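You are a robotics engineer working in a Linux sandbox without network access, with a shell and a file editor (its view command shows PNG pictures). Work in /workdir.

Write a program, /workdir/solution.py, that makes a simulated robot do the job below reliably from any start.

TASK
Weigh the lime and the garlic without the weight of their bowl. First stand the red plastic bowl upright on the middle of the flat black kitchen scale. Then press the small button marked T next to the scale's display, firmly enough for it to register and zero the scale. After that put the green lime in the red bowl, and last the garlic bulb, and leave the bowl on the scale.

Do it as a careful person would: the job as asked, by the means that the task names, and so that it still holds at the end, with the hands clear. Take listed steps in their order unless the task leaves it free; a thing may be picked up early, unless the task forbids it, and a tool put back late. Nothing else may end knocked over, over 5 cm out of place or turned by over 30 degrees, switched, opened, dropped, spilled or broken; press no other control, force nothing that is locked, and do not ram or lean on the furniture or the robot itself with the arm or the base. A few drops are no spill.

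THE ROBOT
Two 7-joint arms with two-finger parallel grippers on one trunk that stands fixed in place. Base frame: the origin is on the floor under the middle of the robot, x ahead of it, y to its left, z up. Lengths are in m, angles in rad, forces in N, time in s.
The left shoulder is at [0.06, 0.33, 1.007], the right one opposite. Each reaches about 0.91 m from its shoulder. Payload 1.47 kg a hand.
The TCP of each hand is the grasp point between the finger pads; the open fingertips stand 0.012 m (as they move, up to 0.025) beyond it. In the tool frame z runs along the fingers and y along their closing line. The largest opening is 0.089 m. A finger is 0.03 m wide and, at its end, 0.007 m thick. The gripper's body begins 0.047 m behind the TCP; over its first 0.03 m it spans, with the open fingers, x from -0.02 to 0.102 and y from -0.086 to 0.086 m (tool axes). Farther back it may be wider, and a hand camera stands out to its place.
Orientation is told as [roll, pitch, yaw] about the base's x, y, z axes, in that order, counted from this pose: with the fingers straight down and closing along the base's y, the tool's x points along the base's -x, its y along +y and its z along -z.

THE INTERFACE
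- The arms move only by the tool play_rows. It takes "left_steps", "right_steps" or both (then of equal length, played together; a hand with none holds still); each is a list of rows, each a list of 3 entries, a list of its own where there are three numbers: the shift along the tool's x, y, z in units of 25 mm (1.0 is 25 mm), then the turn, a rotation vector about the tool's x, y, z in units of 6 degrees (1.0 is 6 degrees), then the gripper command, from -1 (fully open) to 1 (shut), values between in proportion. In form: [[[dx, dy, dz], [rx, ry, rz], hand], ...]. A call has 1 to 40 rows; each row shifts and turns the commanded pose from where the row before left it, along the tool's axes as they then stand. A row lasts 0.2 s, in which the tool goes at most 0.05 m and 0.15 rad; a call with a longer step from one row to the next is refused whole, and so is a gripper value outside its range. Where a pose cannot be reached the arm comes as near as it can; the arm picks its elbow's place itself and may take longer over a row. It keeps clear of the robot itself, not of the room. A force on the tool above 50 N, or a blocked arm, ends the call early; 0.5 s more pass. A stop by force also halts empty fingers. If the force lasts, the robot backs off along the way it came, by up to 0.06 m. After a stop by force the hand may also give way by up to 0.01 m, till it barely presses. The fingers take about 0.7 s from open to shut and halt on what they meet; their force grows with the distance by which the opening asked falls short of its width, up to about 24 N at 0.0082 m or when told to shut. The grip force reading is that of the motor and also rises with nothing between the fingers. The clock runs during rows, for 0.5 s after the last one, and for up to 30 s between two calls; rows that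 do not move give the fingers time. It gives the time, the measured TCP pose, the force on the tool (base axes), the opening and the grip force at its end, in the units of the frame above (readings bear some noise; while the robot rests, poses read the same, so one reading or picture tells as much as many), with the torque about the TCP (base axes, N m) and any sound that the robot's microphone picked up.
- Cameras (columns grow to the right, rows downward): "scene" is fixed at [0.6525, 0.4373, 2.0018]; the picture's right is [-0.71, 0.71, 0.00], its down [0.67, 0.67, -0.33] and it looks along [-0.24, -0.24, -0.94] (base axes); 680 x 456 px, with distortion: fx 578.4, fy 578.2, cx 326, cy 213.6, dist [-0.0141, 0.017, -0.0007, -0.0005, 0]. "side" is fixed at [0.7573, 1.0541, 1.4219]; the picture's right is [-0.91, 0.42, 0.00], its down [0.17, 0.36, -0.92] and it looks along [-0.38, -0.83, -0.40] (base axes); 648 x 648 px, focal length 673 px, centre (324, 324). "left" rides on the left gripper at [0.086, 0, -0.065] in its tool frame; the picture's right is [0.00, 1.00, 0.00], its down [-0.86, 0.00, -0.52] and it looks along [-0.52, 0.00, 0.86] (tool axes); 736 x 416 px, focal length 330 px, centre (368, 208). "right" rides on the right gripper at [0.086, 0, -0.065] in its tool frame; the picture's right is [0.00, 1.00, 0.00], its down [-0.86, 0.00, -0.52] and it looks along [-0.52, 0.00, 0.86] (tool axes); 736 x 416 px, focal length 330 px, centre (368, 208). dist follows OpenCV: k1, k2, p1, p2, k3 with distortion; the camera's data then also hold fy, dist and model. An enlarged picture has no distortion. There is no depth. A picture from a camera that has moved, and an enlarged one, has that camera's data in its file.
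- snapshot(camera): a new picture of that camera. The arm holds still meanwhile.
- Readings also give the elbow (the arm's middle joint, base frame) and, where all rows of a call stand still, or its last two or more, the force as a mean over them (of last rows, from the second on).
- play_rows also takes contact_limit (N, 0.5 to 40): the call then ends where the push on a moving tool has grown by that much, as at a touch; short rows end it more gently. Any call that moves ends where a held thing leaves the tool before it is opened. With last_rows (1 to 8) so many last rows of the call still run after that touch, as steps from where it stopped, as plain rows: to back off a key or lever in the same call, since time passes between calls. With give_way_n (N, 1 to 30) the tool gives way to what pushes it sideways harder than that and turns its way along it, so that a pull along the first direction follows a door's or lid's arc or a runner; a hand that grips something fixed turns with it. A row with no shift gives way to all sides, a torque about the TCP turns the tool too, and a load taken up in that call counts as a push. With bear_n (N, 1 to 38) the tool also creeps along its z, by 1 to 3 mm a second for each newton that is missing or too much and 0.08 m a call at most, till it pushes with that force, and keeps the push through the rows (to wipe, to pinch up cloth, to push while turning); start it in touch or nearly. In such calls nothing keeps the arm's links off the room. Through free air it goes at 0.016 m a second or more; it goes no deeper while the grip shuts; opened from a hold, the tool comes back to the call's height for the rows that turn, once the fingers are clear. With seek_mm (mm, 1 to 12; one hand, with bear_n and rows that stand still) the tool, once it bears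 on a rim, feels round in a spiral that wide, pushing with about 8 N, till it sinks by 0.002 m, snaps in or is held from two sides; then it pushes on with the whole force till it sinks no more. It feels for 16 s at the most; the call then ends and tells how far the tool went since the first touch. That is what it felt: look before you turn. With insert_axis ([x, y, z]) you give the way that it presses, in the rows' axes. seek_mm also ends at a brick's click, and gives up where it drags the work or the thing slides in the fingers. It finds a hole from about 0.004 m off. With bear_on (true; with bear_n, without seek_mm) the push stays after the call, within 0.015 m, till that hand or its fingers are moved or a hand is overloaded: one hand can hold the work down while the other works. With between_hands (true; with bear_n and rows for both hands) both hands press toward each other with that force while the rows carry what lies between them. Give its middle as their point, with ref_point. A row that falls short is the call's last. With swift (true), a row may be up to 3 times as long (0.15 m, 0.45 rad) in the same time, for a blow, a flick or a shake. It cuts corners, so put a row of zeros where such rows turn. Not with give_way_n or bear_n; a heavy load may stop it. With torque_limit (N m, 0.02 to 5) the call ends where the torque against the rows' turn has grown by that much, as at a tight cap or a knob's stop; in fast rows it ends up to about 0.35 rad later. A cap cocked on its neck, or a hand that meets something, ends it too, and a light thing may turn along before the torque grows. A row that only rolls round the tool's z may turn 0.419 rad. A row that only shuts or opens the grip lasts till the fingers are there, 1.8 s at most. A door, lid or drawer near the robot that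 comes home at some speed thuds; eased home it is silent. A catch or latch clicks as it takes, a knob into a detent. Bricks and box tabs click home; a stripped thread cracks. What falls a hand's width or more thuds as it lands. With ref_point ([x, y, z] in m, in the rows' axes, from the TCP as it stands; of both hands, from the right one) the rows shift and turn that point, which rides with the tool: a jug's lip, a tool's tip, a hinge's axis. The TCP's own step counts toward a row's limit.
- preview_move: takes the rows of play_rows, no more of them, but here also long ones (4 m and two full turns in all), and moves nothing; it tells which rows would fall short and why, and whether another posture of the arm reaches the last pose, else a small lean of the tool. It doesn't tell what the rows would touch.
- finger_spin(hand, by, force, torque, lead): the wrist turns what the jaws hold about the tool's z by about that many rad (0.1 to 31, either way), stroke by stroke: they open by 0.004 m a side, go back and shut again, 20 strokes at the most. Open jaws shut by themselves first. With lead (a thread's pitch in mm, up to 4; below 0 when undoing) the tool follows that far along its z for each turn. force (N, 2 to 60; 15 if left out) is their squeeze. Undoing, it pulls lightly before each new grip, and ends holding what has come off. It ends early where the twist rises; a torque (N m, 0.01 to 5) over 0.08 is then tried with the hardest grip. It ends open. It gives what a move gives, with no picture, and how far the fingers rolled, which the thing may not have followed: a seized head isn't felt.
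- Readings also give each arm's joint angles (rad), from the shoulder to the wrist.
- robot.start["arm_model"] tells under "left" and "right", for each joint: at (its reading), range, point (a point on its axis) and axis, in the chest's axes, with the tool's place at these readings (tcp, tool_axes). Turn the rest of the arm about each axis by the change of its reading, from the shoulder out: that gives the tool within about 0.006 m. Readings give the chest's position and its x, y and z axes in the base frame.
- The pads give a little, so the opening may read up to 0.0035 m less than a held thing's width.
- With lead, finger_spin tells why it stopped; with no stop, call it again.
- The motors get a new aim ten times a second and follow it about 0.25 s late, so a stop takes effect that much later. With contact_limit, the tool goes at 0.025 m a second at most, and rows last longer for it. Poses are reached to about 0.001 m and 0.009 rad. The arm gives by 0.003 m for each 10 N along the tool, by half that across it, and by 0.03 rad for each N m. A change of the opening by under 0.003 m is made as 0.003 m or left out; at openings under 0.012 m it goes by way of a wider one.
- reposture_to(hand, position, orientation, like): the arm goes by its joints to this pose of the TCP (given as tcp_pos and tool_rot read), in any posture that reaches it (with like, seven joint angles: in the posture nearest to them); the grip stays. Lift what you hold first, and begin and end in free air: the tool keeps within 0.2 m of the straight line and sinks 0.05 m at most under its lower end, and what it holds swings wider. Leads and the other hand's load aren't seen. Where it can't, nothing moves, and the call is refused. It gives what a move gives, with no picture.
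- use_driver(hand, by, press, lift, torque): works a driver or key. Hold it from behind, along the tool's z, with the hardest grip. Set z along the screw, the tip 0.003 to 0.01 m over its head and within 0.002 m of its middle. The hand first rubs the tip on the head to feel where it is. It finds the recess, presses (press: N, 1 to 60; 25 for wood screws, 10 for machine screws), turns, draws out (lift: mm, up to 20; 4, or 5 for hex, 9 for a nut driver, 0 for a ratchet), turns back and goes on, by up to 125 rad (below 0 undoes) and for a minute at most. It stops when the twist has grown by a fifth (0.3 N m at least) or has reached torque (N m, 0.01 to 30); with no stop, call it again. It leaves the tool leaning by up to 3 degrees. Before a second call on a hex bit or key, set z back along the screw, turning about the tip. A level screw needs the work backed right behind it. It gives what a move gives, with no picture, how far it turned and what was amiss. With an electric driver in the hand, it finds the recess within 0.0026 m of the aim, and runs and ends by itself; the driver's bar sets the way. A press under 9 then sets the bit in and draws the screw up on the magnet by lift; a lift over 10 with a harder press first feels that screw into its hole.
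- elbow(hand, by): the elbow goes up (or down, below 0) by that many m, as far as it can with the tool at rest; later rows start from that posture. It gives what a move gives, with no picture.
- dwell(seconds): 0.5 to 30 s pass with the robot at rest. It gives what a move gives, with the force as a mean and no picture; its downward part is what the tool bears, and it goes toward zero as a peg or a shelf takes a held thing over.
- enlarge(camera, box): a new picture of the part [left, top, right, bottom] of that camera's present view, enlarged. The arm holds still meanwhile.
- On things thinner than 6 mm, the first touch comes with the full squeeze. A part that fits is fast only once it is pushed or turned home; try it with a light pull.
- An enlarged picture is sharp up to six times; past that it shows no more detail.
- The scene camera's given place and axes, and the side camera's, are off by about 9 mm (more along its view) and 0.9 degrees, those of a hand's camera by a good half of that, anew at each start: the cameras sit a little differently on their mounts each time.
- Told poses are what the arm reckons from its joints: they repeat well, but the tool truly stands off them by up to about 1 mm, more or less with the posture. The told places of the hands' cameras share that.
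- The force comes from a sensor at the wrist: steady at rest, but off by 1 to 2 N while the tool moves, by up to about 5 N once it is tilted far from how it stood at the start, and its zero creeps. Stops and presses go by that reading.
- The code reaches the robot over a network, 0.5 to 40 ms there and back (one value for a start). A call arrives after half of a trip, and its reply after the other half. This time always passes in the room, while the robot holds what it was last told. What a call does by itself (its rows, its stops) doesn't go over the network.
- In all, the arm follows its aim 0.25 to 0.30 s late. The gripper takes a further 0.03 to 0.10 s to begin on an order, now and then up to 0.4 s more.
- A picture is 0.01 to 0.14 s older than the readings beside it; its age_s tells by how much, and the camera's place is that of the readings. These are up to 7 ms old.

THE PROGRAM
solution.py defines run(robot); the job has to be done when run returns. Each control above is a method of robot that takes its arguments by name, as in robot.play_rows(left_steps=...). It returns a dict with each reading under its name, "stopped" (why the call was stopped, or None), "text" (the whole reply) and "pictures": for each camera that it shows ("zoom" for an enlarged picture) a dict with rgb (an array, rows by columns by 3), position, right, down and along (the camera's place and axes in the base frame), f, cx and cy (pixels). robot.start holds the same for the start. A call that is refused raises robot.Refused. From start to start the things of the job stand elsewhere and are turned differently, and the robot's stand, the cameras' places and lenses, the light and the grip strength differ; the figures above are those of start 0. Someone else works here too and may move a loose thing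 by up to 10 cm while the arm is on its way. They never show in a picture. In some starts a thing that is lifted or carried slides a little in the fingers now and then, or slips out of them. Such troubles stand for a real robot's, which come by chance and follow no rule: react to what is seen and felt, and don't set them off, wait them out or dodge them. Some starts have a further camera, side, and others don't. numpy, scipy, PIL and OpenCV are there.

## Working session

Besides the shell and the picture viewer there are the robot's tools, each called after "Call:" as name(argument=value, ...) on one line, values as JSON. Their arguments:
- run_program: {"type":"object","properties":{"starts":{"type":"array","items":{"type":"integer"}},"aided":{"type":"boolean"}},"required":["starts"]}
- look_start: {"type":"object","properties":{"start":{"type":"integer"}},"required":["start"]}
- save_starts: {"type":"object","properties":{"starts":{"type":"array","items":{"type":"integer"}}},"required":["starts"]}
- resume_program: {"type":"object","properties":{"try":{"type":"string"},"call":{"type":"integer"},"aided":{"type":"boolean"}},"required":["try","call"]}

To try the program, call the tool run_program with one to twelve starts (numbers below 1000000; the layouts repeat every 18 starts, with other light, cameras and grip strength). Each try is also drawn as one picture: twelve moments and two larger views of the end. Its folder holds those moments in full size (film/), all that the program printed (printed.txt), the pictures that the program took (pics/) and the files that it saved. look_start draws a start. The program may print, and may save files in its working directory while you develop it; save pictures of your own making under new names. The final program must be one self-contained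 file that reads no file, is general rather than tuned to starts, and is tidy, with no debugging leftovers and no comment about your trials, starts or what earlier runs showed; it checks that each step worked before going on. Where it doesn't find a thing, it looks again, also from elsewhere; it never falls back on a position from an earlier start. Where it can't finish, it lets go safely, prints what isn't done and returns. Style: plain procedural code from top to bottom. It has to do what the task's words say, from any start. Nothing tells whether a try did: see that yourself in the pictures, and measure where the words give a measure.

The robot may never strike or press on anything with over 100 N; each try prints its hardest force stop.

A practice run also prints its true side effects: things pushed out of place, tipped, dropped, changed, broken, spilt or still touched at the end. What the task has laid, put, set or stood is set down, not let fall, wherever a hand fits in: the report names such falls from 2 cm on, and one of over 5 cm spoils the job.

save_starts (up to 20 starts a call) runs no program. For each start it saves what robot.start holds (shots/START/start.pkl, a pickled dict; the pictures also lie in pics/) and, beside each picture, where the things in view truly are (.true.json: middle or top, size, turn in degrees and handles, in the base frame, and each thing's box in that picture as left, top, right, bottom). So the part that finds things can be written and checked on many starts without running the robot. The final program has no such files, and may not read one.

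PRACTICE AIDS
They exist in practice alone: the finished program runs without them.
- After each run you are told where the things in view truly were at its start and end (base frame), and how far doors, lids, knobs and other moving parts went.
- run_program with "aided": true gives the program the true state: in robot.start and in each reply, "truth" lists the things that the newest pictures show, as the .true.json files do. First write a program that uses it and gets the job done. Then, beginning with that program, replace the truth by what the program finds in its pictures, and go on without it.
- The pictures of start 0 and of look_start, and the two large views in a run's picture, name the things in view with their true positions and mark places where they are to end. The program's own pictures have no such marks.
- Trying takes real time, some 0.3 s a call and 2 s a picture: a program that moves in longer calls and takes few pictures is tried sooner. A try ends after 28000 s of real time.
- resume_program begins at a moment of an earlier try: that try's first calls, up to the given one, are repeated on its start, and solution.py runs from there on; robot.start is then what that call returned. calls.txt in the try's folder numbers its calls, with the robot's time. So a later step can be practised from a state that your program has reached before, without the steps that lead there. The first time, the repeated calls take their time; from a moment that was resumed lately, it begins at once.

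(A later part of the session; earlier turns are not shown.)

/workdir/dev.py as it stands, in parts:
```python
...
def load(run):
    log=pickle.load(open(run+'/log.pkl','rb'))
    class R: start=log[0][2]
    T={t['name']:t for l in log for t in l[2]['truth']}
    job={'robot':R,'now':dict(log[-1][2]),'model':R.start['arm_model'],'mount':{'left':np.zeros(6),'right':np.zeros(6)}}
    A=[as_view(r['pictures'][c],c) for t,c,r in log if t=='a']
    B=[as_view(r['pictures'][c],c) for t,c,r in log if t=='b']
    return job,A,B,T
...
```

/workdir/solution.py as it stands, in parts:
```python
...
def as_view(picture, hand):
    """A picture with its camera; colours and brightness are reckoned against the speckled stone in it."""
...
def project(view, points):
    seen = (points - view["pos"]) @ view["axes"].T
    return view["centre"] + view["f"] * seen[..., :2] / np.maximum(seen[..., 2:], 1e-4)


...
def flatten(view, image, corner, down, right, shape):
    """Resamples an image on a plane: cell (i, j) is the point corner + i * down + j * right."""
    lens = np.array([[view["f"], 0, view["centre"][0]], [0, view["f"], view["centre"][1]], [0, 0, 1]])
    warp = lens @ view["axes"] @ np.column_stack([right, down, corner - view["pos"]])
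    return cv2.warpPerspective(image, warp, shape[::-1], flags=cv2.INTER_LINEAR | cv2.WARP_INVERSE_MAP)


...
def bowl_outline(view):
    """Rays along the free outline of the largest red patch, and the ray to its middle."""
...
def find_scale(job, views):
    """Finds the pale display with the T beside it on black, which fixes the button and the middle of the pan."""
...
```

```bash
cd /workdir && cat > check_end.py <<'EOF'
import glob,json,re,numpy as np,cv2
import solution as S
def pic(f):
    d=json.load(open(f[:-4]+'.json'));d['rgb']=cv2.imread(f)[...,::-1].copy();return d
tiles=[]
for run in sorted(glob.glob('runs/01[45]_start*')):
    f=sorted(glob.glob(run+'/pics/*_right.png'))
    best=None
    for g in f[-5:]:
        p=pic(g);v=S.as_view(p,'right')
        o=S.bowl_outline(v)
        if o is None: continue
        px=S.project(v,v['pos']+o[2])
        sc=abs(px[0]-368)+2*abs(px[1]-120)
        if best is None or sc<best[0]: best=(sc,g,px)
    im=cv2.imread(best[1]);x=int(np.clip(best[2][0]-150,0,736-300));y=int(np.clip(best[2][1]-95,0,416-270))
    t=im[y:y+270,x:x+300].copy();cv2.putText(t,run[-4:],(4,20),0,.7,(0,255,255),2);tiles.append(t)
cv2.imwrite('end_montage.png',np.vstack([np.hstack(tiles[i:i+6]) for i in (0,6,12)]))
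print(len(tiles))
EOF
python3 check_end.py; ls runs/015_start3016/pics/*_right.png | sed 's/.*\///' | tr '\n' ' '; echo; grep -v snapshot runs/014_start3006/calls.txt | tr '\n' ';'; cat runs/014_start3006/printed.txt
```

```text
18
000_right.png 004_right.png 007_right.png 011_right.png 015_right.png 018_right.png 021_right.png 025_right.png 029_right.png 038_right.png 041_right.png 044_right.png 048_right.png 051_right.png 056_right.png 066_right.png 077_right.png 081_right.png 084_right.png 087_right.png 091_right.png 095_right.png 098_right.png 106_right.png 112_right.png 115_right.png 119_right.png 122_right.png 125_right.png 130_right.png 134_right.png 141_right.png 143_right.png 155_right.png 158_right.png 162_right.png 165_right.png 168_right.png 172_right.png 176_right.png 191_right.png 194_right.png 197_right.png 200_right.png 203_right.png 208_right.png 211_right.png 218_right.png 220_right.png 233_right.png 237_right.png 240_right.png 243_right.png 246_right.png 250_right.png 
1 6.2 s play_rows;4 7.6 s play_rows;7 9.2 s reposture_to;8 10.3 s reposture_to;11 13.0 s play_rows;14 15.0 s play_rows;17 17.2 s play_rows;20 19.8 s play_rows;23 22.1 s reposture_to;24 24.4 s reposture_to;27 33.6 s play_rows;29 38.4 s play_rows;30 39.5 s reposture_to;31 41.3 s reposture_to;34 43.9 s play_rows;37 46.1 s play_rows;40 48.1 s play_rows;43 50.8 s play_rows;46 52.2 s reposture_to;47 54.5 s reposture_to;50 60.1 s play_rows;52 63.1 s play_rows;53 64.6 s play_rows;54 65.7 s play_rows;55 71.8 s play_rows;57 74.7 s play_rows;58 76.4 s play_rows;59 77.7 s play_rows;60 78.9 s play_rows;61 84.6 s play_rows;62 86.2 s reposture_to;63 88.0 s reposture_to;66 90.6 s play_rows;69 92.8 s play_rows;72 94.8 s play_rows;75 97.4 s play_rows;78 99.7 s reposture_to;79 101.9 s reposture_to;82 106.5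 s play_rows;84 108.5 s play_rows;85 111.2 s play_rows;86 113.2 s play_rows;87 115.0 s play_rows;88 117.1 s play_rows;89 119.0 s play_rows;91 120.8 s play_rows;92 121.6 s reposture_to;93 123.5 s reposture_to;96 126.9 s play_rows;99 129.7 s play_rows;102 131.7 s play_rows;105 135.1 s play_rows;108 137.4 s reposture_to;109 139.7 s reposture_to;112 146.7 s play_rows;113 148.2 s dwell;115 151.1 s play_rows;116 152.4 s play_rows;117 153.8 s play_rows;118 155.3 s dwell;119 158.2 s play_rows;121 160.0 s play_rows;122 161.4 s play_rows;123 163.4 s play_rows;124 164.8 s play_rows;125 166.7 s play_rows;126 169.4 s play_rows;127 171.5 s reposture_to;128 173.4 s reposture_to;131 176.0 s play_rows;134 178.2 s play_rows;137 180.2 s play_rows;140 182.8 s play_rows;143 184.3 s reposture_to;144 186.6 s reposture_to;147 193.1 s play_rows;148 194.6 s dwell;150 197.6 s play_rows;151 199.1 s play_rows;152 200.8 s play_rows;153 202.3 s dwell;154 204.0 s play_rows;156 206.0 s play_rows;157 207.3 s play_rows;158 209.6 s play_rows;159 210.9 s play_rows;160 212.7 s play_rows;161 214.9 s play_rows;162 215.9 s reposture_to;163 217.8 s reposture_to;166 220.6 s play_rows;169 222.6 s play_rows;172 224.6 s play_rows;175 227.3 s play_rows;178 228.8 s reposture_to;179 231.0 s reposture_to;The lime and the garlic are in the bowl on the zeroed scale.
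```

View /workdir/end_montage.png

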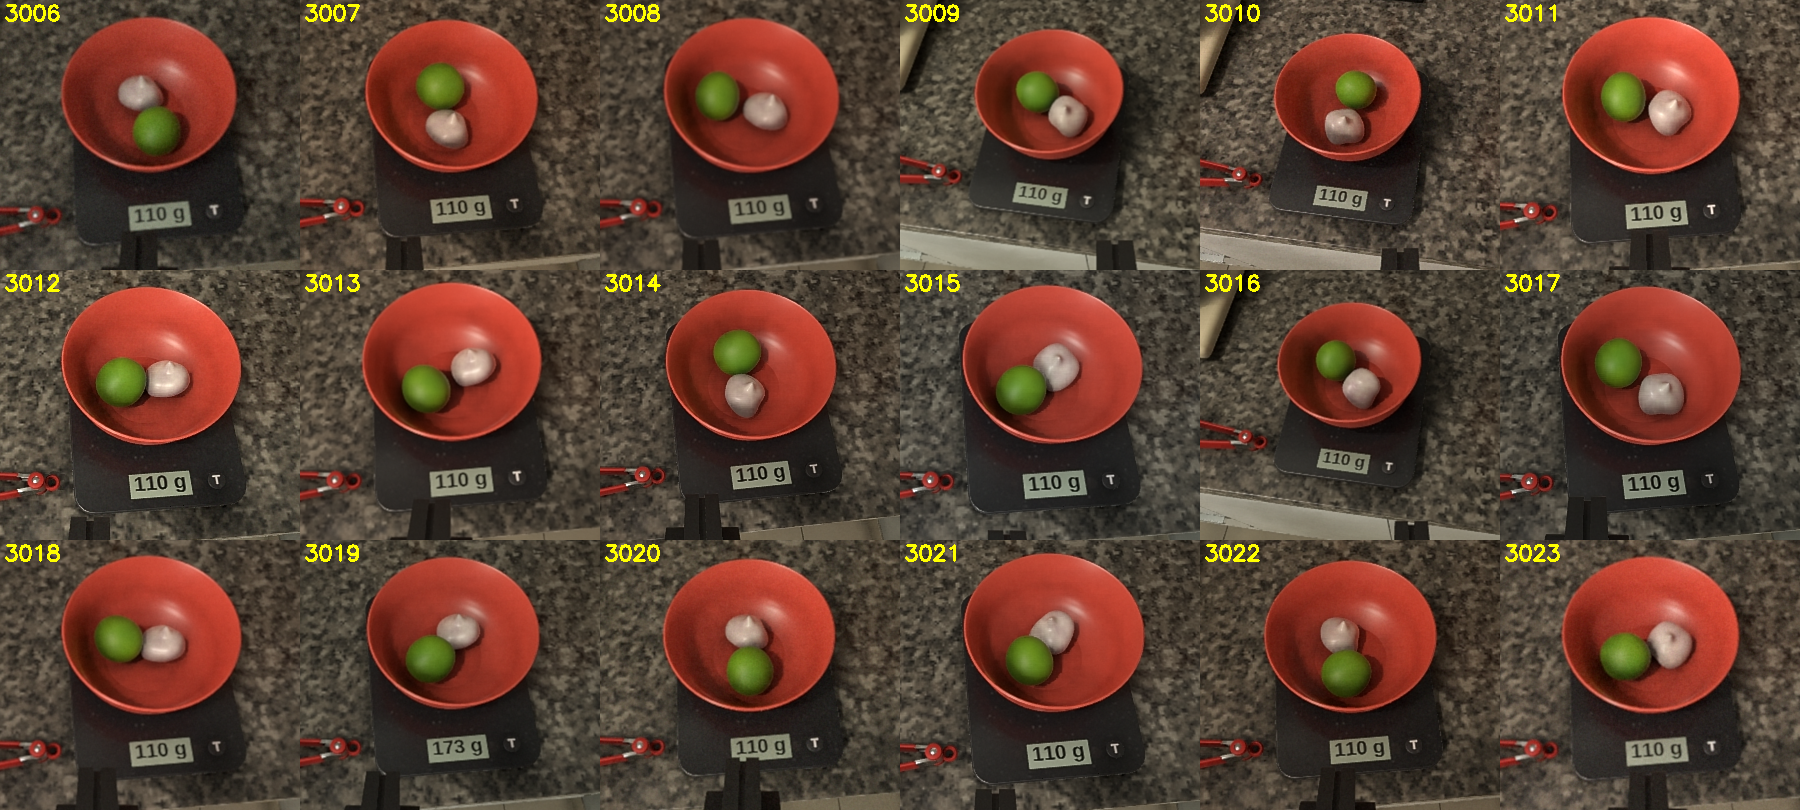

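View /workdir/runs/014_start3006/film.png

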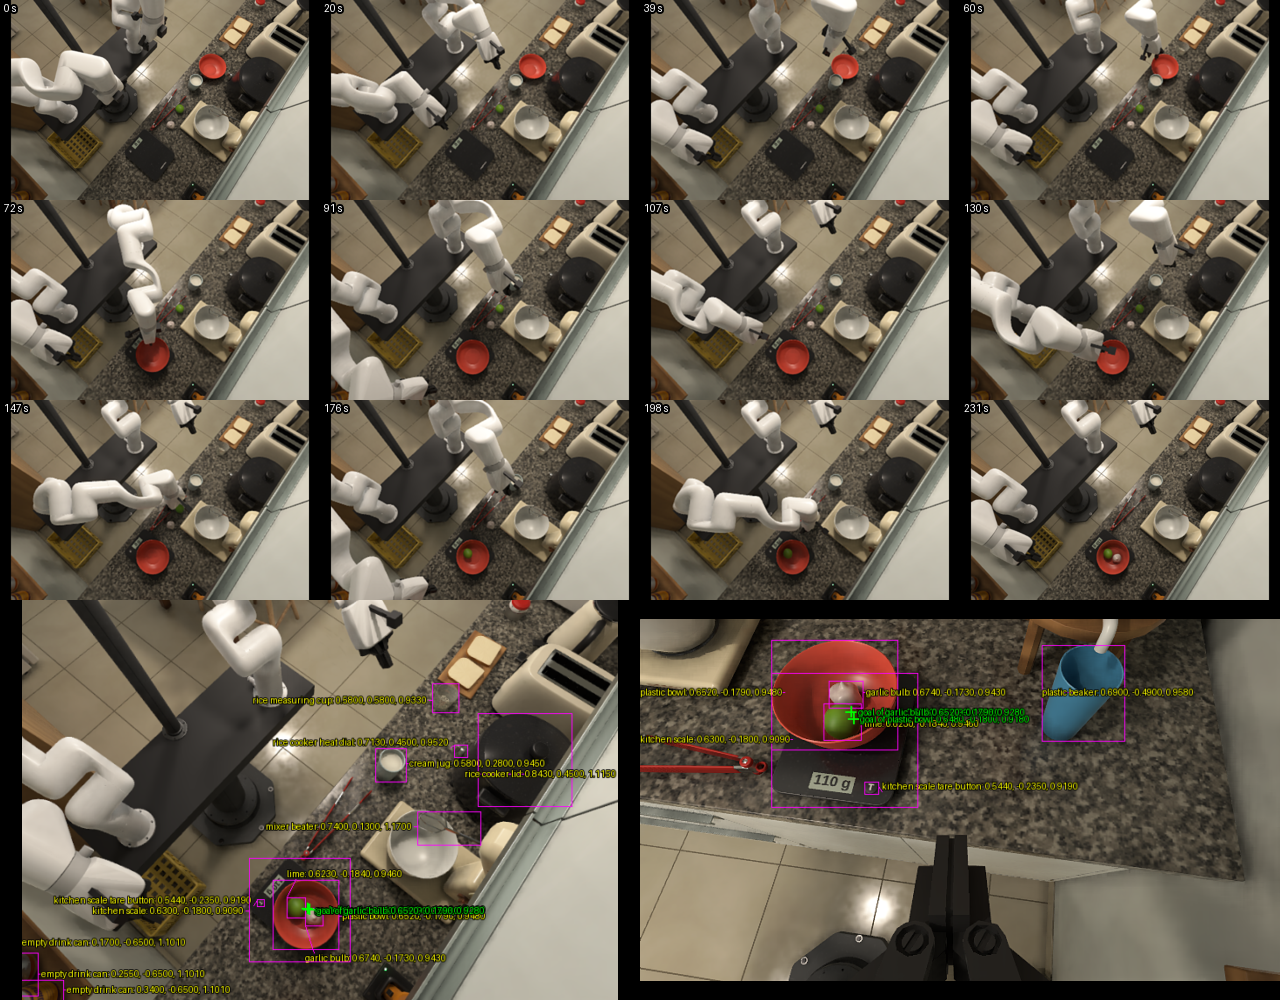

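```bash
cd /workdir && cat runs/015_start3019/printed.txt; grep -v snapshot runs/015_start3019/calls.txt | tr '\n' ';'; echo; cat > check_disp.py <<'EOF'
import glob,json,sys,numpy as np,cv2
import solution as S
def pic(f):
    d=json.load(open(f[:-4]+'.json'));d['rgb']=cv2.imread(f)[...,::-1].copy();return d
run=sys.argv[1]
fs=sorted(glob.glob(run+'/pics/*_right.png'))
V=[S.as_view(pic(g),'right') for g in fs]
job={'top':0.9,'edge':0.5}
sc=S.find_scale(job,V[3:9]);print(sc)
tiles=[]
for g,v in zip(fs,V):
    im=cv2.imread(g)
    r=np.cross(sc['ahead'],S.UP)
    t=S.flatten(v,im,sc['display']+0.21*sc['ahead']-0.12*r,-0.001*sc['ahead'],0.001*r,(250,240))
    cv2.putText(t,g.split('/')[-1][:3],(4,20),0,.7,(0,255,255),2);tiles.append(t)
while len(tiles)%8: tiles.append(tiles[0]*0)
cv2.imwrite('disp_montage.png',np.vstack([np.hstack(tiles[i:i+8]) for i in range(0,len(tiles),8)]))
EOF
python3 check_disp.py runs/015_start3019
```

```text
The lime and the garlic are in the bowl on the zeroed scale.
1 6.2 s play_rows;4 7.7 s play_rows;7 9.6 s reposture_to;8 10.6 s reposture_to;11 13.3 s play_rows;14 15.3 s play_rows;17 17.4 s play_rows;20 20.1 s play_rows;23 21.7 s reposture_to;24 24.0 s reposture_to;27 32.3 s play_rows;29 35.4 s play_rows;30 36.9 s play_rows;31 38.1 s play_rows;32 44.3 s play_rows;34 47.3 s play_rows;35 49.0 s play_rows;36 50.4 s play_rows;37 51.6 s play_rows;38 56.8 s play_rows;39 58.5 s reposture_to;40 60.3 s reposture_to;43 63.0 s play_rows;46 65.1 s play_rows;49 67.2 s play_rows;52 69.8 s play_rows;55 72.2 s reposture_to;56 74.5 s reposture_to;59 78.2 s play_rows;61 80.2 s play_rows;62 82.9 s play_rows;63 84.9 s play_rows;64 86.6 s play_rows;65 88.0 s play_rows;66 90.0 s play_rows;68 91.8 s play_rows;69 92.6 s reposture_to;70 94.5 s reposture_to;73 97.9 s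 play_rows;76 100.2 s play_rows;79 102.2 s play_rows;82 105.0 s play_rows;85 106.6 s reposture_to;86 108.8 s reposture_to;89 117.7 s play_rows;90 119.2 s dwell;92 122.2 s play_rows;93 124.3 s play_rows;94 125.8 s play_rows;95 127.3 s dwell;96 130.5 s play_rows;98 131.9 s play_rows;100 133.3 s play_rows;101 134.6 s play_rows;102 136.8 s play_rows;103 138.2 s play_rows;104 139.9 s play_rows;105 143.9 s play_rows;106 145.9 s reposture_to;107 147.8 s reposture_to;110 150.5 s play_rows;113 153.3 s play_rows;116 155.4 s play_rows;119 158.2 s play_rows;122 159.7 s reposture_to;123 162.0 s reposture_to;126 168.4 s play_rows;127 169.9 s dwell;129 172.9 s play_rows;130 174.4 s play_rows;131 175.8 s play_rows;132 177.3 s dwell;133 179.1 s play_rows;135 181.1 s play_rows;136 182.7 s play_rows;137 184.8 s play_rows;138 186.5 s play_rows;139 188.4 s play_rows;140 190.6 s play_rows;141 191.7 s reposture_to;142 193.6 s reposture_to;145 196.4 s play_rows;148 198.7 s play_rows;151 200.7 s play_rows;154 203.4 s play_rows;157 204.9 s reposture_to;158 207.2 s reposture_to;
{'display': array([ 0.54425, -0.22775,  0.918  ]), 'ahead': array([0.99999048, 0.00436323, 0.        ]), 'pan': array([ 0.64824901, -0.22729622,  0.918     ]), 'button': array([ 0.54449216, -0.28324947,  0.918     ])}
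```

View /workdir/disp_montage.png

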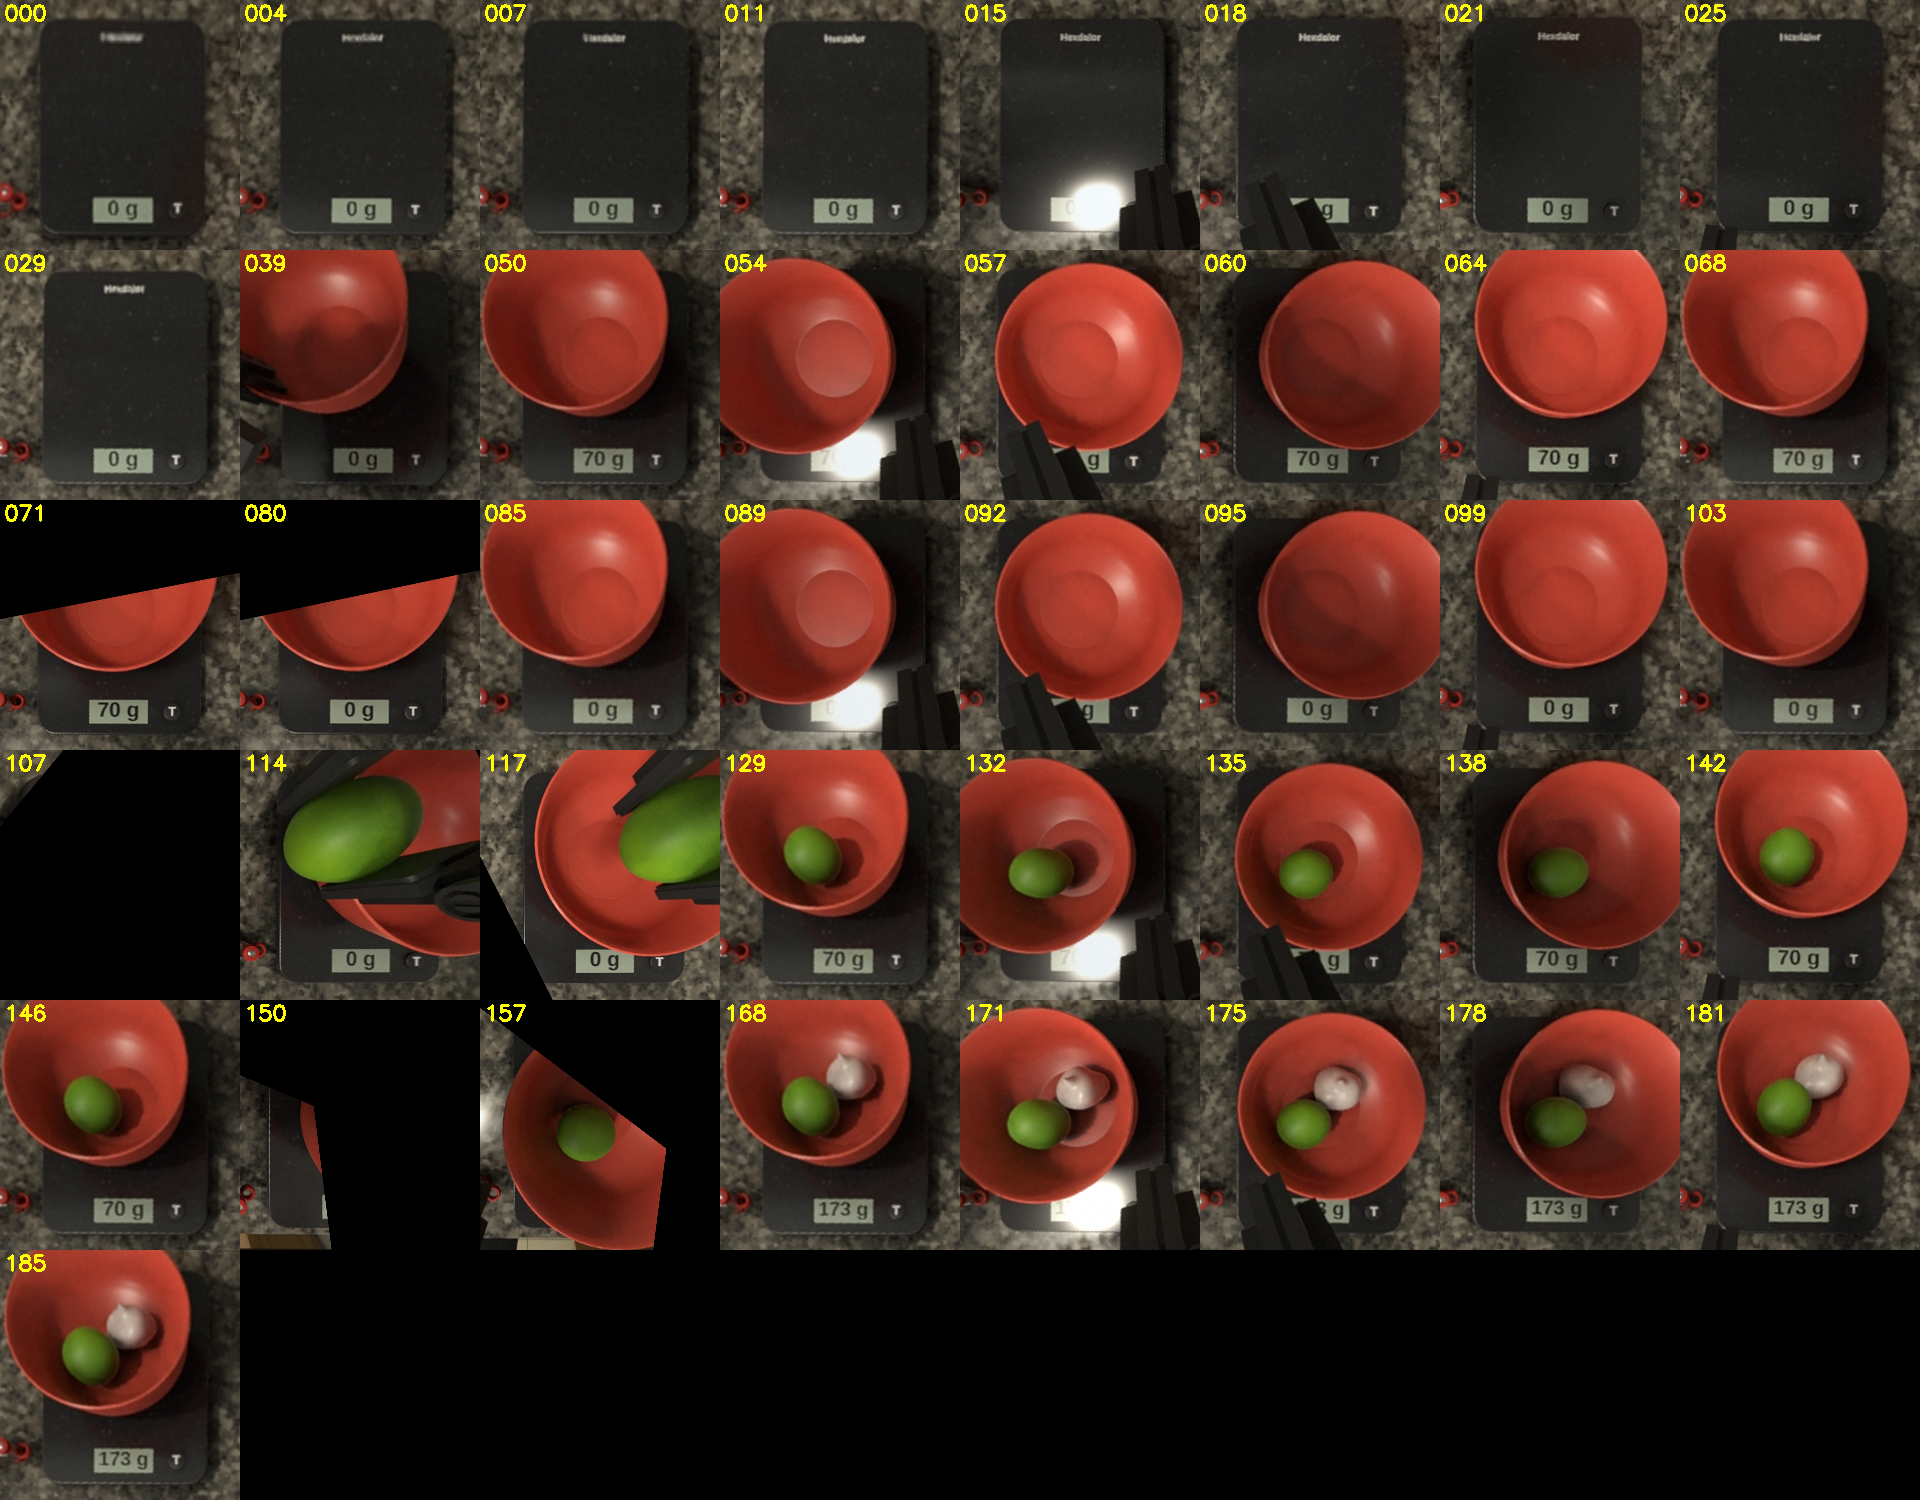

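View /workdir/runs/015_start3019/film.png

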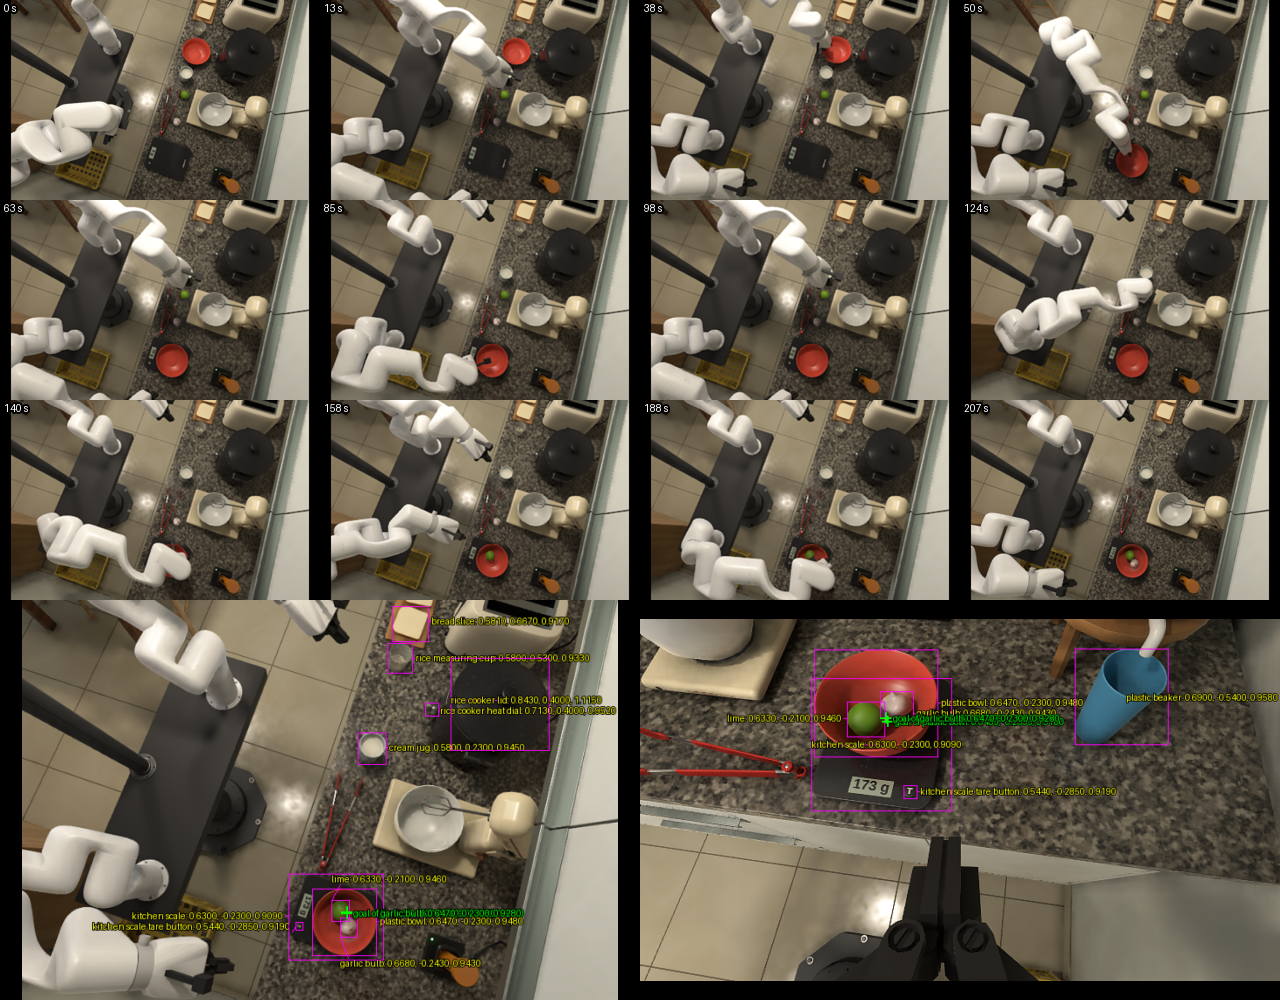

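```bash
cd /workdir && cmp solution.py solution_final_v1.py && cat build.sh && sed -n 620,880p solution.py
```

```text
cd /workdir; cat src/[a-x]_*.py > solution.py; [ "$1" = final ] || cat src/z_debug.py >> solution.py; python3 -c "import solution"
        heights[(beside < 0.005) | (beside < 0.011) & (heights < 0.014)] = 0
        labels, _ = ndimage.label(heights)
        heights[~np.isin(labels, labels[beside > 0.011])] = 0
    heights = bridged(heights)
    offset = cells - scale["pan"]
    beyond = np.maximum(np.abs(offset @ scale["ahead"] + 0.018) - 0.11, np.abs(offset @ np.cross(scale["ahead"], UP)) - 0.085)
    heights[beyond < 0.01] = np.minimum(heights[beyond < 0.01], 0.03)
    heights[beyond < 0] = SCALE_HEIGHT
    if "bowl" not in without:
        wall = (radius > BOWL_PROFILE[0, 1]) & (radius < BOWL_RADIUS + 0.003)
        rise = np.interp(radius[wall] + 0.004, BOWL_PROFILE[:, 1], BOWL_PROFILE[:, 0]) + 0.003
        heights[wall] = bowl["foot"][2] - job["top"] + rise
    for name, middle in foods.items():
        if name not in without:
            heights[apart(cells, middle) < FOOD[name]["radius"]] = middle[2] - job["top"] + 0.02
    layers = []
    for level in np.arange(LAYER / 2, TALL, LAYER):
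        solid = (heights > max(level, 0.007)).astype(np.uint8)
        outside, inside = (cv2.distanceTransform(mask, cv2.DIST_L2, 5) for mask in (1 - solid, solid))
        layers.append(np.minimum(outside - inside, 50) * CELL)
    flat = np.stack(layers, axis=-1)
    space = flat.copy()
    for up in range(1, 10):
        space[..., up:] = np.minimum(space[..., up:], np.hypot(np.maximum(flat[..., :-up], 0), (up - 0.5) * LAYER))
    return space


def room(job, space, pos, rot, points):
    """For each tool pose, the least distance of the given tool points from the things."""
    places = pos[..., None, :] + points @ np.swapaxes(rot, -1, -2)
    index = np.floor((places - map_corner(job)) / [CELL, CELL, LAYER] + [0.5, 0.5, 0]).astype(int)
    index = np.clip(index, 0, np.array(space.shape) - 1)
    return space[index[..., 0], index[..., 1], index[..., 2]].min(axis=-1)


def tip_reach(opening):
    """How far the fingertips stand beyond the TCP; they swing forward as they shut."""
    return np.sqrt(0.055 ** 2 - (opening / 2 - 0.009) ** 2) - 0.031


def finger_points(opening):
    half, tip = opening / 2, tip_reach(opening)
    knuckle = [np.interp(opening, [0, 0.05, 0.089], ends) for ends in ([0.051, 0.074, 0.087], [-0.033, -0.048, -0.06])]
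    link = np.linspace([half + 0.018, tip - 0.042], knuckle, 5)
    one = np.vstack([choices(np.linspace(-0.016, 0.016, 5), [half + 0.007], tip - np.array([0, 0.012, 0.025, 0.038])).T,
                     choices([-0.016, 0.016], [half], [tip, tip - 0.02]).T,
                     choices([-0.008, 0.008], [half + 0.013], [tip - 0.009, tip - 0.025]).T,
                     np.c_[np.full(5, -0.012), link], np.c_[np.full(5, 0.012), link]])
    return np.vstack([one, one * [1, -1, 1]])


def body_points():
    """The gripper's housing with the box on its back, the camera and the wrist."""
    square = np.array([[x, y] for x in (-1, 0, 1) for y in (-1, -0.5, 0, 0.5, 1) if x or abs(y) == 1])
    housing = [np.c_[square * [x, y], np.full(len(square), z)]
               for x, y, z in ((0.022, 0.048, -0.047), (0.027, 0.05, -0.075), (0.032, 0.048, -0.11), (0.035, 0.043, -0.15))]
    wrist = [0.045 * heading(np.arange(0, 360, 45.0)) + [0, 0, z] for z in (-0.2, -0.28)]
    box = choices([-0.058], [-0.019, 0, 0.019], [-0.085, -0.13]).T
    camera = [[x, y, z] for x, z in ((0.072, -0.061), (0.094, -0.047), (0.108, -0.069), (0.086, -0.085), (0.055, -0.085))
              for y in (-0.02, 0, 0.02)]
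    return np.vstack(housing + wrist + [box, camera])


def hand_room(job, space, pos, rot, opening):
    """The room round the hand in mm, counted up to what is ample; the housing needs more than the fingers."""
    fingers = room(job, space, pos, rot, finger_points(opening))
    body = room(job, space, pos, rot, body_points())
    return 1000 * np.minimum(np.minimum(fingers, 0.7 * body), 0.012)


def route(job, hand, space, pos, rot, load=None):
    """A low way to a pose: the straight one, lifted and drawn back toward the robot where things are near.
    A load is kept over the counter."""
    line, rots = swing(job, hand, pos, rot, 0.025 if load is not None else 0.035)
    order = np.r_[[0] * 8, np.arange(len(line)), [len(line) - 1] * 8]
    line, rots = line[order], rots[order]
    offsets = choices(np.arange(9) * -0.018, [0], np.arange(11) * 0.018).T.reshape(9, 11, 3)
    points = np.vstack([finger_points(job["now"][hand + "_opening"]), body_points()] + ([] if load is None else [load]))
    swerve = 0.3 * np.hypot(*np.mgrid[-1:2, -1:2])
    totals = [np.where(np.linalg.norm(offsets, axis=-1) == 0, 0, 1e9)]
    for point, axes in zip(line[1:], rots[1:]):
        lack = np.maximum(0.03 - room(job, space, point + offsets, axes, points), 0) * 1000
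        cost = lack ** 2 / 20 + strain(job, hand, point + offsets, axes) + offsets @ [-12, 0, 8]
        if load is not None:
            cost += 10 * ramp((point + offsets + axes @ load.mean(axis=0))[..., 0] - job["edge"], 0.09, 0.0)
        totals.append(cost + ndimage.grey_erosion(totals[-1], structure=-swerve, mode="nearest"))
    cell, way = np.array([0, 0]), []
    for total in totals[-2::-1]:
        way.append(offsets[tuple(cell)])
        near = np.pad(total, 1, constant_values=1e12)[cell[0]:cell[0] + 3, cell[1]:cell[1] + 3] + swerve
        cell = cell + np.unravel_index(near.argmin(), (3, 3)) - 1
    way = line + np.array([offsets[0, 0]] + way[::-1])
    keep = np.r_[True, np.diff(order) > 0] | np.r_[True, np.abs(np.diff(way, axis=0)).max(axis=1) > 0]
    way, rots = way[keep], rots[keep]
    way[1:-1] = (way[:-2] + 2 * way[1:-1] + way[2:]) / 4
    return list(zip(way[1:], rots[1:]))


# ---------------------------------------------------------------- choosing poses

WALL_SLOPE = 19.0
RIM_OPENING, RELEASE = 0.036, 0.012
HOPELESS = -40.0


def rim_grip(bowl, inward, side):
    """Tool poses that pinch the bowl's wall; inward is the heading from the pinch to the bowl's middle."""
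    axes = bowl_axes(bowl)
    pos = bowl["foot"] + (UP * (BOWL_HEIGHT - 0.009) - heading(inward) * (BOWL_RADIUS - 0.003)) @ axes.T
    return pos, axes @ attitude(inward - 90 * side, 0, WALL_SLOPE * side)


def plan_bowl_place(job, hand, space, pan, side):
    """The best pose to stand the bowl on the pan. At the end of its reach the arm tips the bowl a little,
    or leaves it short for the other arm to finish."""
    best = (-np.inf,)
    outward = bearing(job, hand, pan)
    turns = np.arange(-150, 151, 15.0)
    for tip, short in itertools.product((0, 4, 8, 12), (0, 0.006, 0.02, 0.04)):
        mouth = unit(UP - np.tan(np.radians(tip)) * heading(outward))
        foot = pan - short * heading(outward) + UP * BOWL_PROFILE[0, 1] * np.sin(np.radians(tip))
        pos, rot = rim_grip({"foot": foot, "mouth": mouth}, outward + turns, side)
        score = (hand_room(job, space, pos, rot, 0.03) - strain(job, hand, pos + 0.015 * UP, rot)
                 - np.abs(turns) / 45 - tip / 4 - short * 400)
        if score.max() > best[0]:
            best = (score.max(), pos[score.argmax()], rot[score.argmax()])
    return best


def plan_bowl_grip(job, scene, space):
    """The best hand and pose to take the bowl by its rim, or None."""
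    best = {"score": HOPELESS}
    turns = np.arange(-165, 181, 15.0)
    for hand, side in itertools.product(HANDS, (1, -1)):
        pos, rot = rim_grip(scene["bowl"], bearing(job, hand, scene["bowl"]["foot"]) + turns, side)
        above = pos - 0.06 * rot[..., 2]
        score = (np.minimum(hand_room(job, space, pos, rot, RIM_OPENING), hand_room(job, space, above, rot, RIM_OPENING))
                 - np.maximum(strain(job, hand, pos + 0.02 * UP, rot), strain(job, hand, above, rot))
                 - np.abs(turns) / 30 - failures(job, hand, pos, rot)
                 + plan_bowl_place(job, hand, space, scene["scale"]["pan"], side)[0] + 0.1 * side)
        k = score.argmax()
        if score[k] > best["score"]:
            best = {"score": score[k], "hand": hand, "pos": pos[k], "rot": rot[k], "above": above[k],
                    "opening": RIM_OPENING, "side": side}
    return best if "hand" in best else None


def failures(job, hand, pos, rot):
    """A cost for poses like those that were tried here in vain."""
    cost = np.zeros(len(pos))
    for old_hand, old_pos, old_rot in job["failed"]:
        alike = ramp(np.linalg.norm(rot - old_rot, axis=(1, 2)), 0.8, 0.2) * (apart(pos, old_pos) < 0.025)
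        cost += 8 * alike * (hand == old_hand)
    return cost


def ways_into_bowl(scene, name):
    """Ways for the food's middle: from beside the bowl low over its rim, and down to one side of its floor.
    Food that already lies there is eased toward the other side by a level push."""
    foot, rest = scene["bowl"]["foot"], FOOD[name]["rest"]
    sides, entry = heading(np.arange(0, 360, 60.0)), 0.021
    for other in FOOD:
        if other != name and in_bowl(scene, other):
            sides = heading(np.arange(0, 360, 20.0))
            gaps = apart(foot + 0.021 * sides, scene[other])
            sides, entry = sides[gaps > gaps.max() - 0.002], np.clip(0.049 - apart(foot, scene[other]), 0.021, 0.043)
    beside, over = 0.115 * unit((scene[name] - foot) * [1, 1, 0]), (BOWL_HEIGHT + rest + 0.015) * UP
    return foot + np.array([[beside + over, entry * side + over, entry * side + 0.058 * UP, entry * side + 0.048 * UP,
                             0.02 * side + 0.048 * UP, 0.021 * side + (rest + 0.007) * UP] for side in sides])


def ways_onto_counter(job, space, name):
    """The way down to an open place between the shoulders, where one hand can leave food for the other."""
    cells = map_cells(job)
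    merit = np.minimum(space[..., 0], 0.05) - 0.1 * apart(cells, np.array([job["edge"] + 0.12, 0, 0]))
    return cells.reshape(-1, 3)[merit.argmax()] + np.linspace([0.06 * UP], [0 * UP], 6, axis=1) + FOOD[name]["rest"] * UP


def plan_food_place(job, hand, space, ways, held, width):
    """Scores, TCP paths and tool axes for taking food along the ways; held is its middle in the tool's axes."""
    way, yaw, tilt = choices(range(len(ways)), np.arange(-150, 151, 15), (0, 12, 24, 32, 40))
    ways = ways[way.astype(int)]
    outward = bearing(job, hand, ways[:, -1])
    rot = turn(np.cross(heading(outward), UP) * np.radians(tilt)[:, None]) @ attitude(outward + yaw, 0, 0)
    paths = ways - (rot @ held)[:, None]
    clear = hand_room(job, space, paths[:, :-1], rot[:, None], width)
    opened = hand_room(job, space, paths[:, -1], rot, width + RELEASE)
    dip = -((finger_points(width) - held) @ np.swapaxes(rot, 1, 2))[..., 2].min(axis=1)
    score = (clear[:, :2].min(axis=1) + 0.4 * (clear.min(axis=1) + opened) - 1000 * np.maximum(dip - 0.018, 0)
             - 1.5 * strain(job, hand, paths, rot[:, None]).max(axis=1) - tilt / 12 - np.abs(yaw) / 90)
    return score, paths, rot


def plan_food_grip(job, scene, space, name):
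    """The best hand and pose to take the food, or None. The fingers need room both open and shut."""
    middle, width = scene[name], 2 * FOOD[name]["radius"]
    # Where it is tight, the other food is nudged sooner than anything that is to stay in place.
    space = np.minimum(free_space(job, scene, *FOOD), np.maximum(space, 0.003 + 0.35 * space))
    yaw, pitch, roll, aside = choices(np.arange(0, 360, 7.5), (-16, -8, 0, 10, 20, 30, 40), (-14, -7, 0, 7, 14),
                                      (-0.004, 0, 0.004))
    rot = attitude(yaw, pitch, roll)
    # The fingertips go as far past the food's middle as what it lies on allows.
    corner = 0.016 * np.abs(rot[:, 2, 0]) + (width / 2 + 0.008) * np.abs(rot[:, 2, 1]) - aside * rot[:, 2, 0]
    depth = np.minimum((FOOD[name]["rest"] - 0.003 - corner) / -rot[:, 2, 2], 0.015)
    pos = middle + rot[..., 0] * aside[:, None] - rot[..., 2] * (tip_reach(width) - depth)[:, None]
    above = pos - 0.06 * rot[..., 2]
    merit = (-np.abs(pitch) / 20 - np.abs(roll) / 10 - 400 * np.abs(aside)
             - 1200 * np.maximum(0.011 - depth, 0) - 100 * (depth < 0.004))
    merits, relays = {}, {}
    for hand in HANDS:
        placing = plan_food_place(job, hand, space, ways_into_bowl(scene, name), 0.008 * UP, width)[0].max()
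        relays[hand] = placing <= HOPELESS
        merits[hand] = (merit - np.maximum(strain(job, hand, pos, rot), strain(job, hand, above, rot))
                        - failures(job, hand, pos, rot) + (-14 if relays[hand] else 0.4 * (placing - 10)))
    shut = hand_room(job, space, pos, rot, width)
    best = {"score": HOPELESS}
    for opening, cramp in ((width + 0.028, 0), (width + 0.02, 1.5), (width + 0.013, 4)):
        clear = np.min([hand_room(job, space, pos - back * rot[..., 2], rot, opening) for back in (0, 0.03, 0.06)], axis=0)
        for hand in HANDS:
            score = merits[hand] + 0.6 * clear + 0.4 * shut + 2 * np.minimum(np.minimum(clear, shut) - 5, 0) - cramp
            k = score.argmax()
            if score[k] > best["score"]:
                best = {"score": score[k], "hand": hand, "pos": pos[k], "rot": rot[k], "above": above[k],
                        "opening": opening, "relay": relays[hand]}
    return best if "hand" in best else None


# ---------------------------------------------------------------- looking over the counter

# Poses of the left and right hand: past the counter's edge, y, above the counter, yaw, pitch, roll.
REST = ((-0.07, 0.40, 0.27, -8, 50, 0), (-0.07, -0.37, 0.27, 8, 50, 0))
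CLEAR = ((-0.01, 0.30, 0.27, 0, 0, 0), (-0.01, -0.28, 0.27, 0, 0, 0))
SWEEP = (((0.10, 0.12, 0.28, -5, 35, 0), (0.11, -0.38, 0.21, 0, 32, 22)),
         ((0.11, 0.30, 0.28, 15, 30, 0), (0.11, -0.18, 0.28, 25, 30, 0)),
         ((0.11, 0.52, 0.21, 0, 32, -22), (0.11, 0.00, 0.28, 10, 35, 0)),
         ((-0.02, 0.22, 0.23, -15, 48, 0), (-0.02, -0.16, 0.23, -5, 48, 0)))
WIDER_SWEEP = (((0.10, 0.05, 0.31, -10, 52, 0), (0.10, -0.42, 0.31, -5, 48, 0)),
               ((0.10, 0.24, 0.33, 0, 52, 0), (0.10, -0.26, 0.33, 0, 52, 0)),
               ((0.10, 0.60, 0.31, 10, 48, 0), (0.10, -0.07, 0.31, 10, 52, 0)),
               CLEAR)
ELBOW_UP = [0.0, -1.0, 0.0, 2.5, 0.0, 0.8, 0.0]


def station_pose(job, hand, stations):
    station = stations[HANDS.index(hand)]
    return np.array([job["edge"], 0, job["top"]]) + station[:3], attitude(*station[3:])


def straighten(job, hand, stations):
    """Takes a hand through free air to a station with the elbow up, since rows let the elbow wander outward."""
    pos, rot = station_pose(job, hand, stations)
    orientation = Rotation.from_matrix(rot @ FINGERS_DOWN).as_euler("xyz")
    try:
        note(job, job["robot"].reposture_to(hand=hand, position=pos.tolist(), orientation=orientation.tolist(),
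                                            like=ELBOW_UP))
    except job["robot"].Refused:
        move(job, hand, list(zip(*swing(job, hand, pos, rot, 0.04))))
        note(job, job["robot"].elbow(hand=hand, by=0.1))


def look_from(job, poses):
```

```bash
cd /workdir && ls; ls src; cat runs/015_start3019/pics/000_scene.json; echo; sed -n 124,161p runs/015_start3019/calls.txt
```

```text
brief.py
build.sh
cache
check_disp.py
check_end.py
dev.py
disp_montage.png
ed.py
end_montage.png
fake.py
jl.py
kin.py
m.png
m1.png
m2.png
mont.py
mv.py
old
pics
runs
shots
solution.py
solution_final_v1.py
src
src_bak_009
src_bak_010
start0
summ.py
t1.py
t10.py
t11.py
t12.py
t13.py
t14.py
t2.py
t3.py
t4.py
t5.py
t6.py
t7.py
t8.py
t9.py
test_hinder.py
test_off.py
a_motion.py
b_camera.py
c_find.py
d_map.py
e_plan.py
f_steps.py
z_debug.py
{"position": [0.503, -0.1309, 2.0185], "right": [0.9471, 0.3208, 0.0], "down": [0.3157, -0.932, -0.1782], "along": [-0.0572, 0.1688, -0.984], "f": 452.0, "cx": 326.0, "cy": 213.6, "fy": 451.8, "dist": [-0.0141, 0.017, -0.0007, -0.0005, 0], "model": "radial", "age_s": 0.103}
124 162.0 s snapshot
125 162.1 s snapshot
126 168.4 s play_rows
127 169.9 s dwell
128 169.9 s snapshot
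129 172.9 s play_rows
130 174.4 s play_rows
131 175.8 s play_rows
132 177.3 s dwell
133 179.1 s play_rows
134 179.1 s snapshot
135 181.1 s play_rows
136 182.7 s play_rows
137 184.8 s play_rows
138 186.5 s play_rows
139 188.4 s play_rows
140 190.6 s play_rows
141 191.7 s reposture_to
142 193.6 s reposture_to
143 193.6 s snapshot
144 193.7 s snapshot
145 196.4 s play_rows
146 196.4 s snapshot
147 196.5 s snapshot
148 198.7 s play_rows
149 198.7 s snapshot
150 198.7 s snapshot
151 200.7 s play_rows
152 200.7 s snapshot
153 200.8 s snapshot
154 203.4 s play_rows
155 203.4 s snapshot
156 203.4 s snapshot
157 204.9 s reposture_to
158 207.2 s reposture_to
159 207.2 s snapshot
160 207.2 s snapshot
```

```bash
cd /workdir && cat > probe_tail.py <<'EOF'


def zoom(robot, camera, point, half=40):
    p = robot.snapshot(camera=camera)["pictures"][camera]
    d = np.array([p["right"], p["down"], p["along"]]) @ (point - np.array(p["position"]))
    u, v = p["cx"] + p["f"] * d[0] / d[2], p["cy"] + p["f"] * d[1] / d[2]
    try:
        robot.enlarge(camera=camera, box=[int(u - half), int(v - half), int(u + half), int(v + half)])
    except robot.Refused as e:
        print("refused", camera, u, v, e)


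def run(robot):
    s = robot.start
    print({k: s[k] for k in s if k.startswith("right_") or k in ("t", "stopped")})
    print(s.get("text", "")[:300])
    for camera in ("left", "scene"):
        zoom(robot, camera, np.array([0.56, -0.228, 0.918]))
    robot.snapshot(camera="right")
    r = robot.dwell(seconds=3)
    print({k: r[k] for k in r if k.startswith("right_") or k in ("t", "stopped")})
    r = robot.snapshot(camera="right")
    for t in r.get("truth", []):
        if any(w in t["name"] for w in ("lime", "garlic", "bowl", "scale")):
            print(t)
    for camera in ("left", "scene"):
        zoom(robot, camera, np.array([0.56, -0.228, 0.918]))
EOF
cat solution_final_v1.py probe_tail.py > solution.py; python3 -c "import solution"
```

```text
(no output)
```

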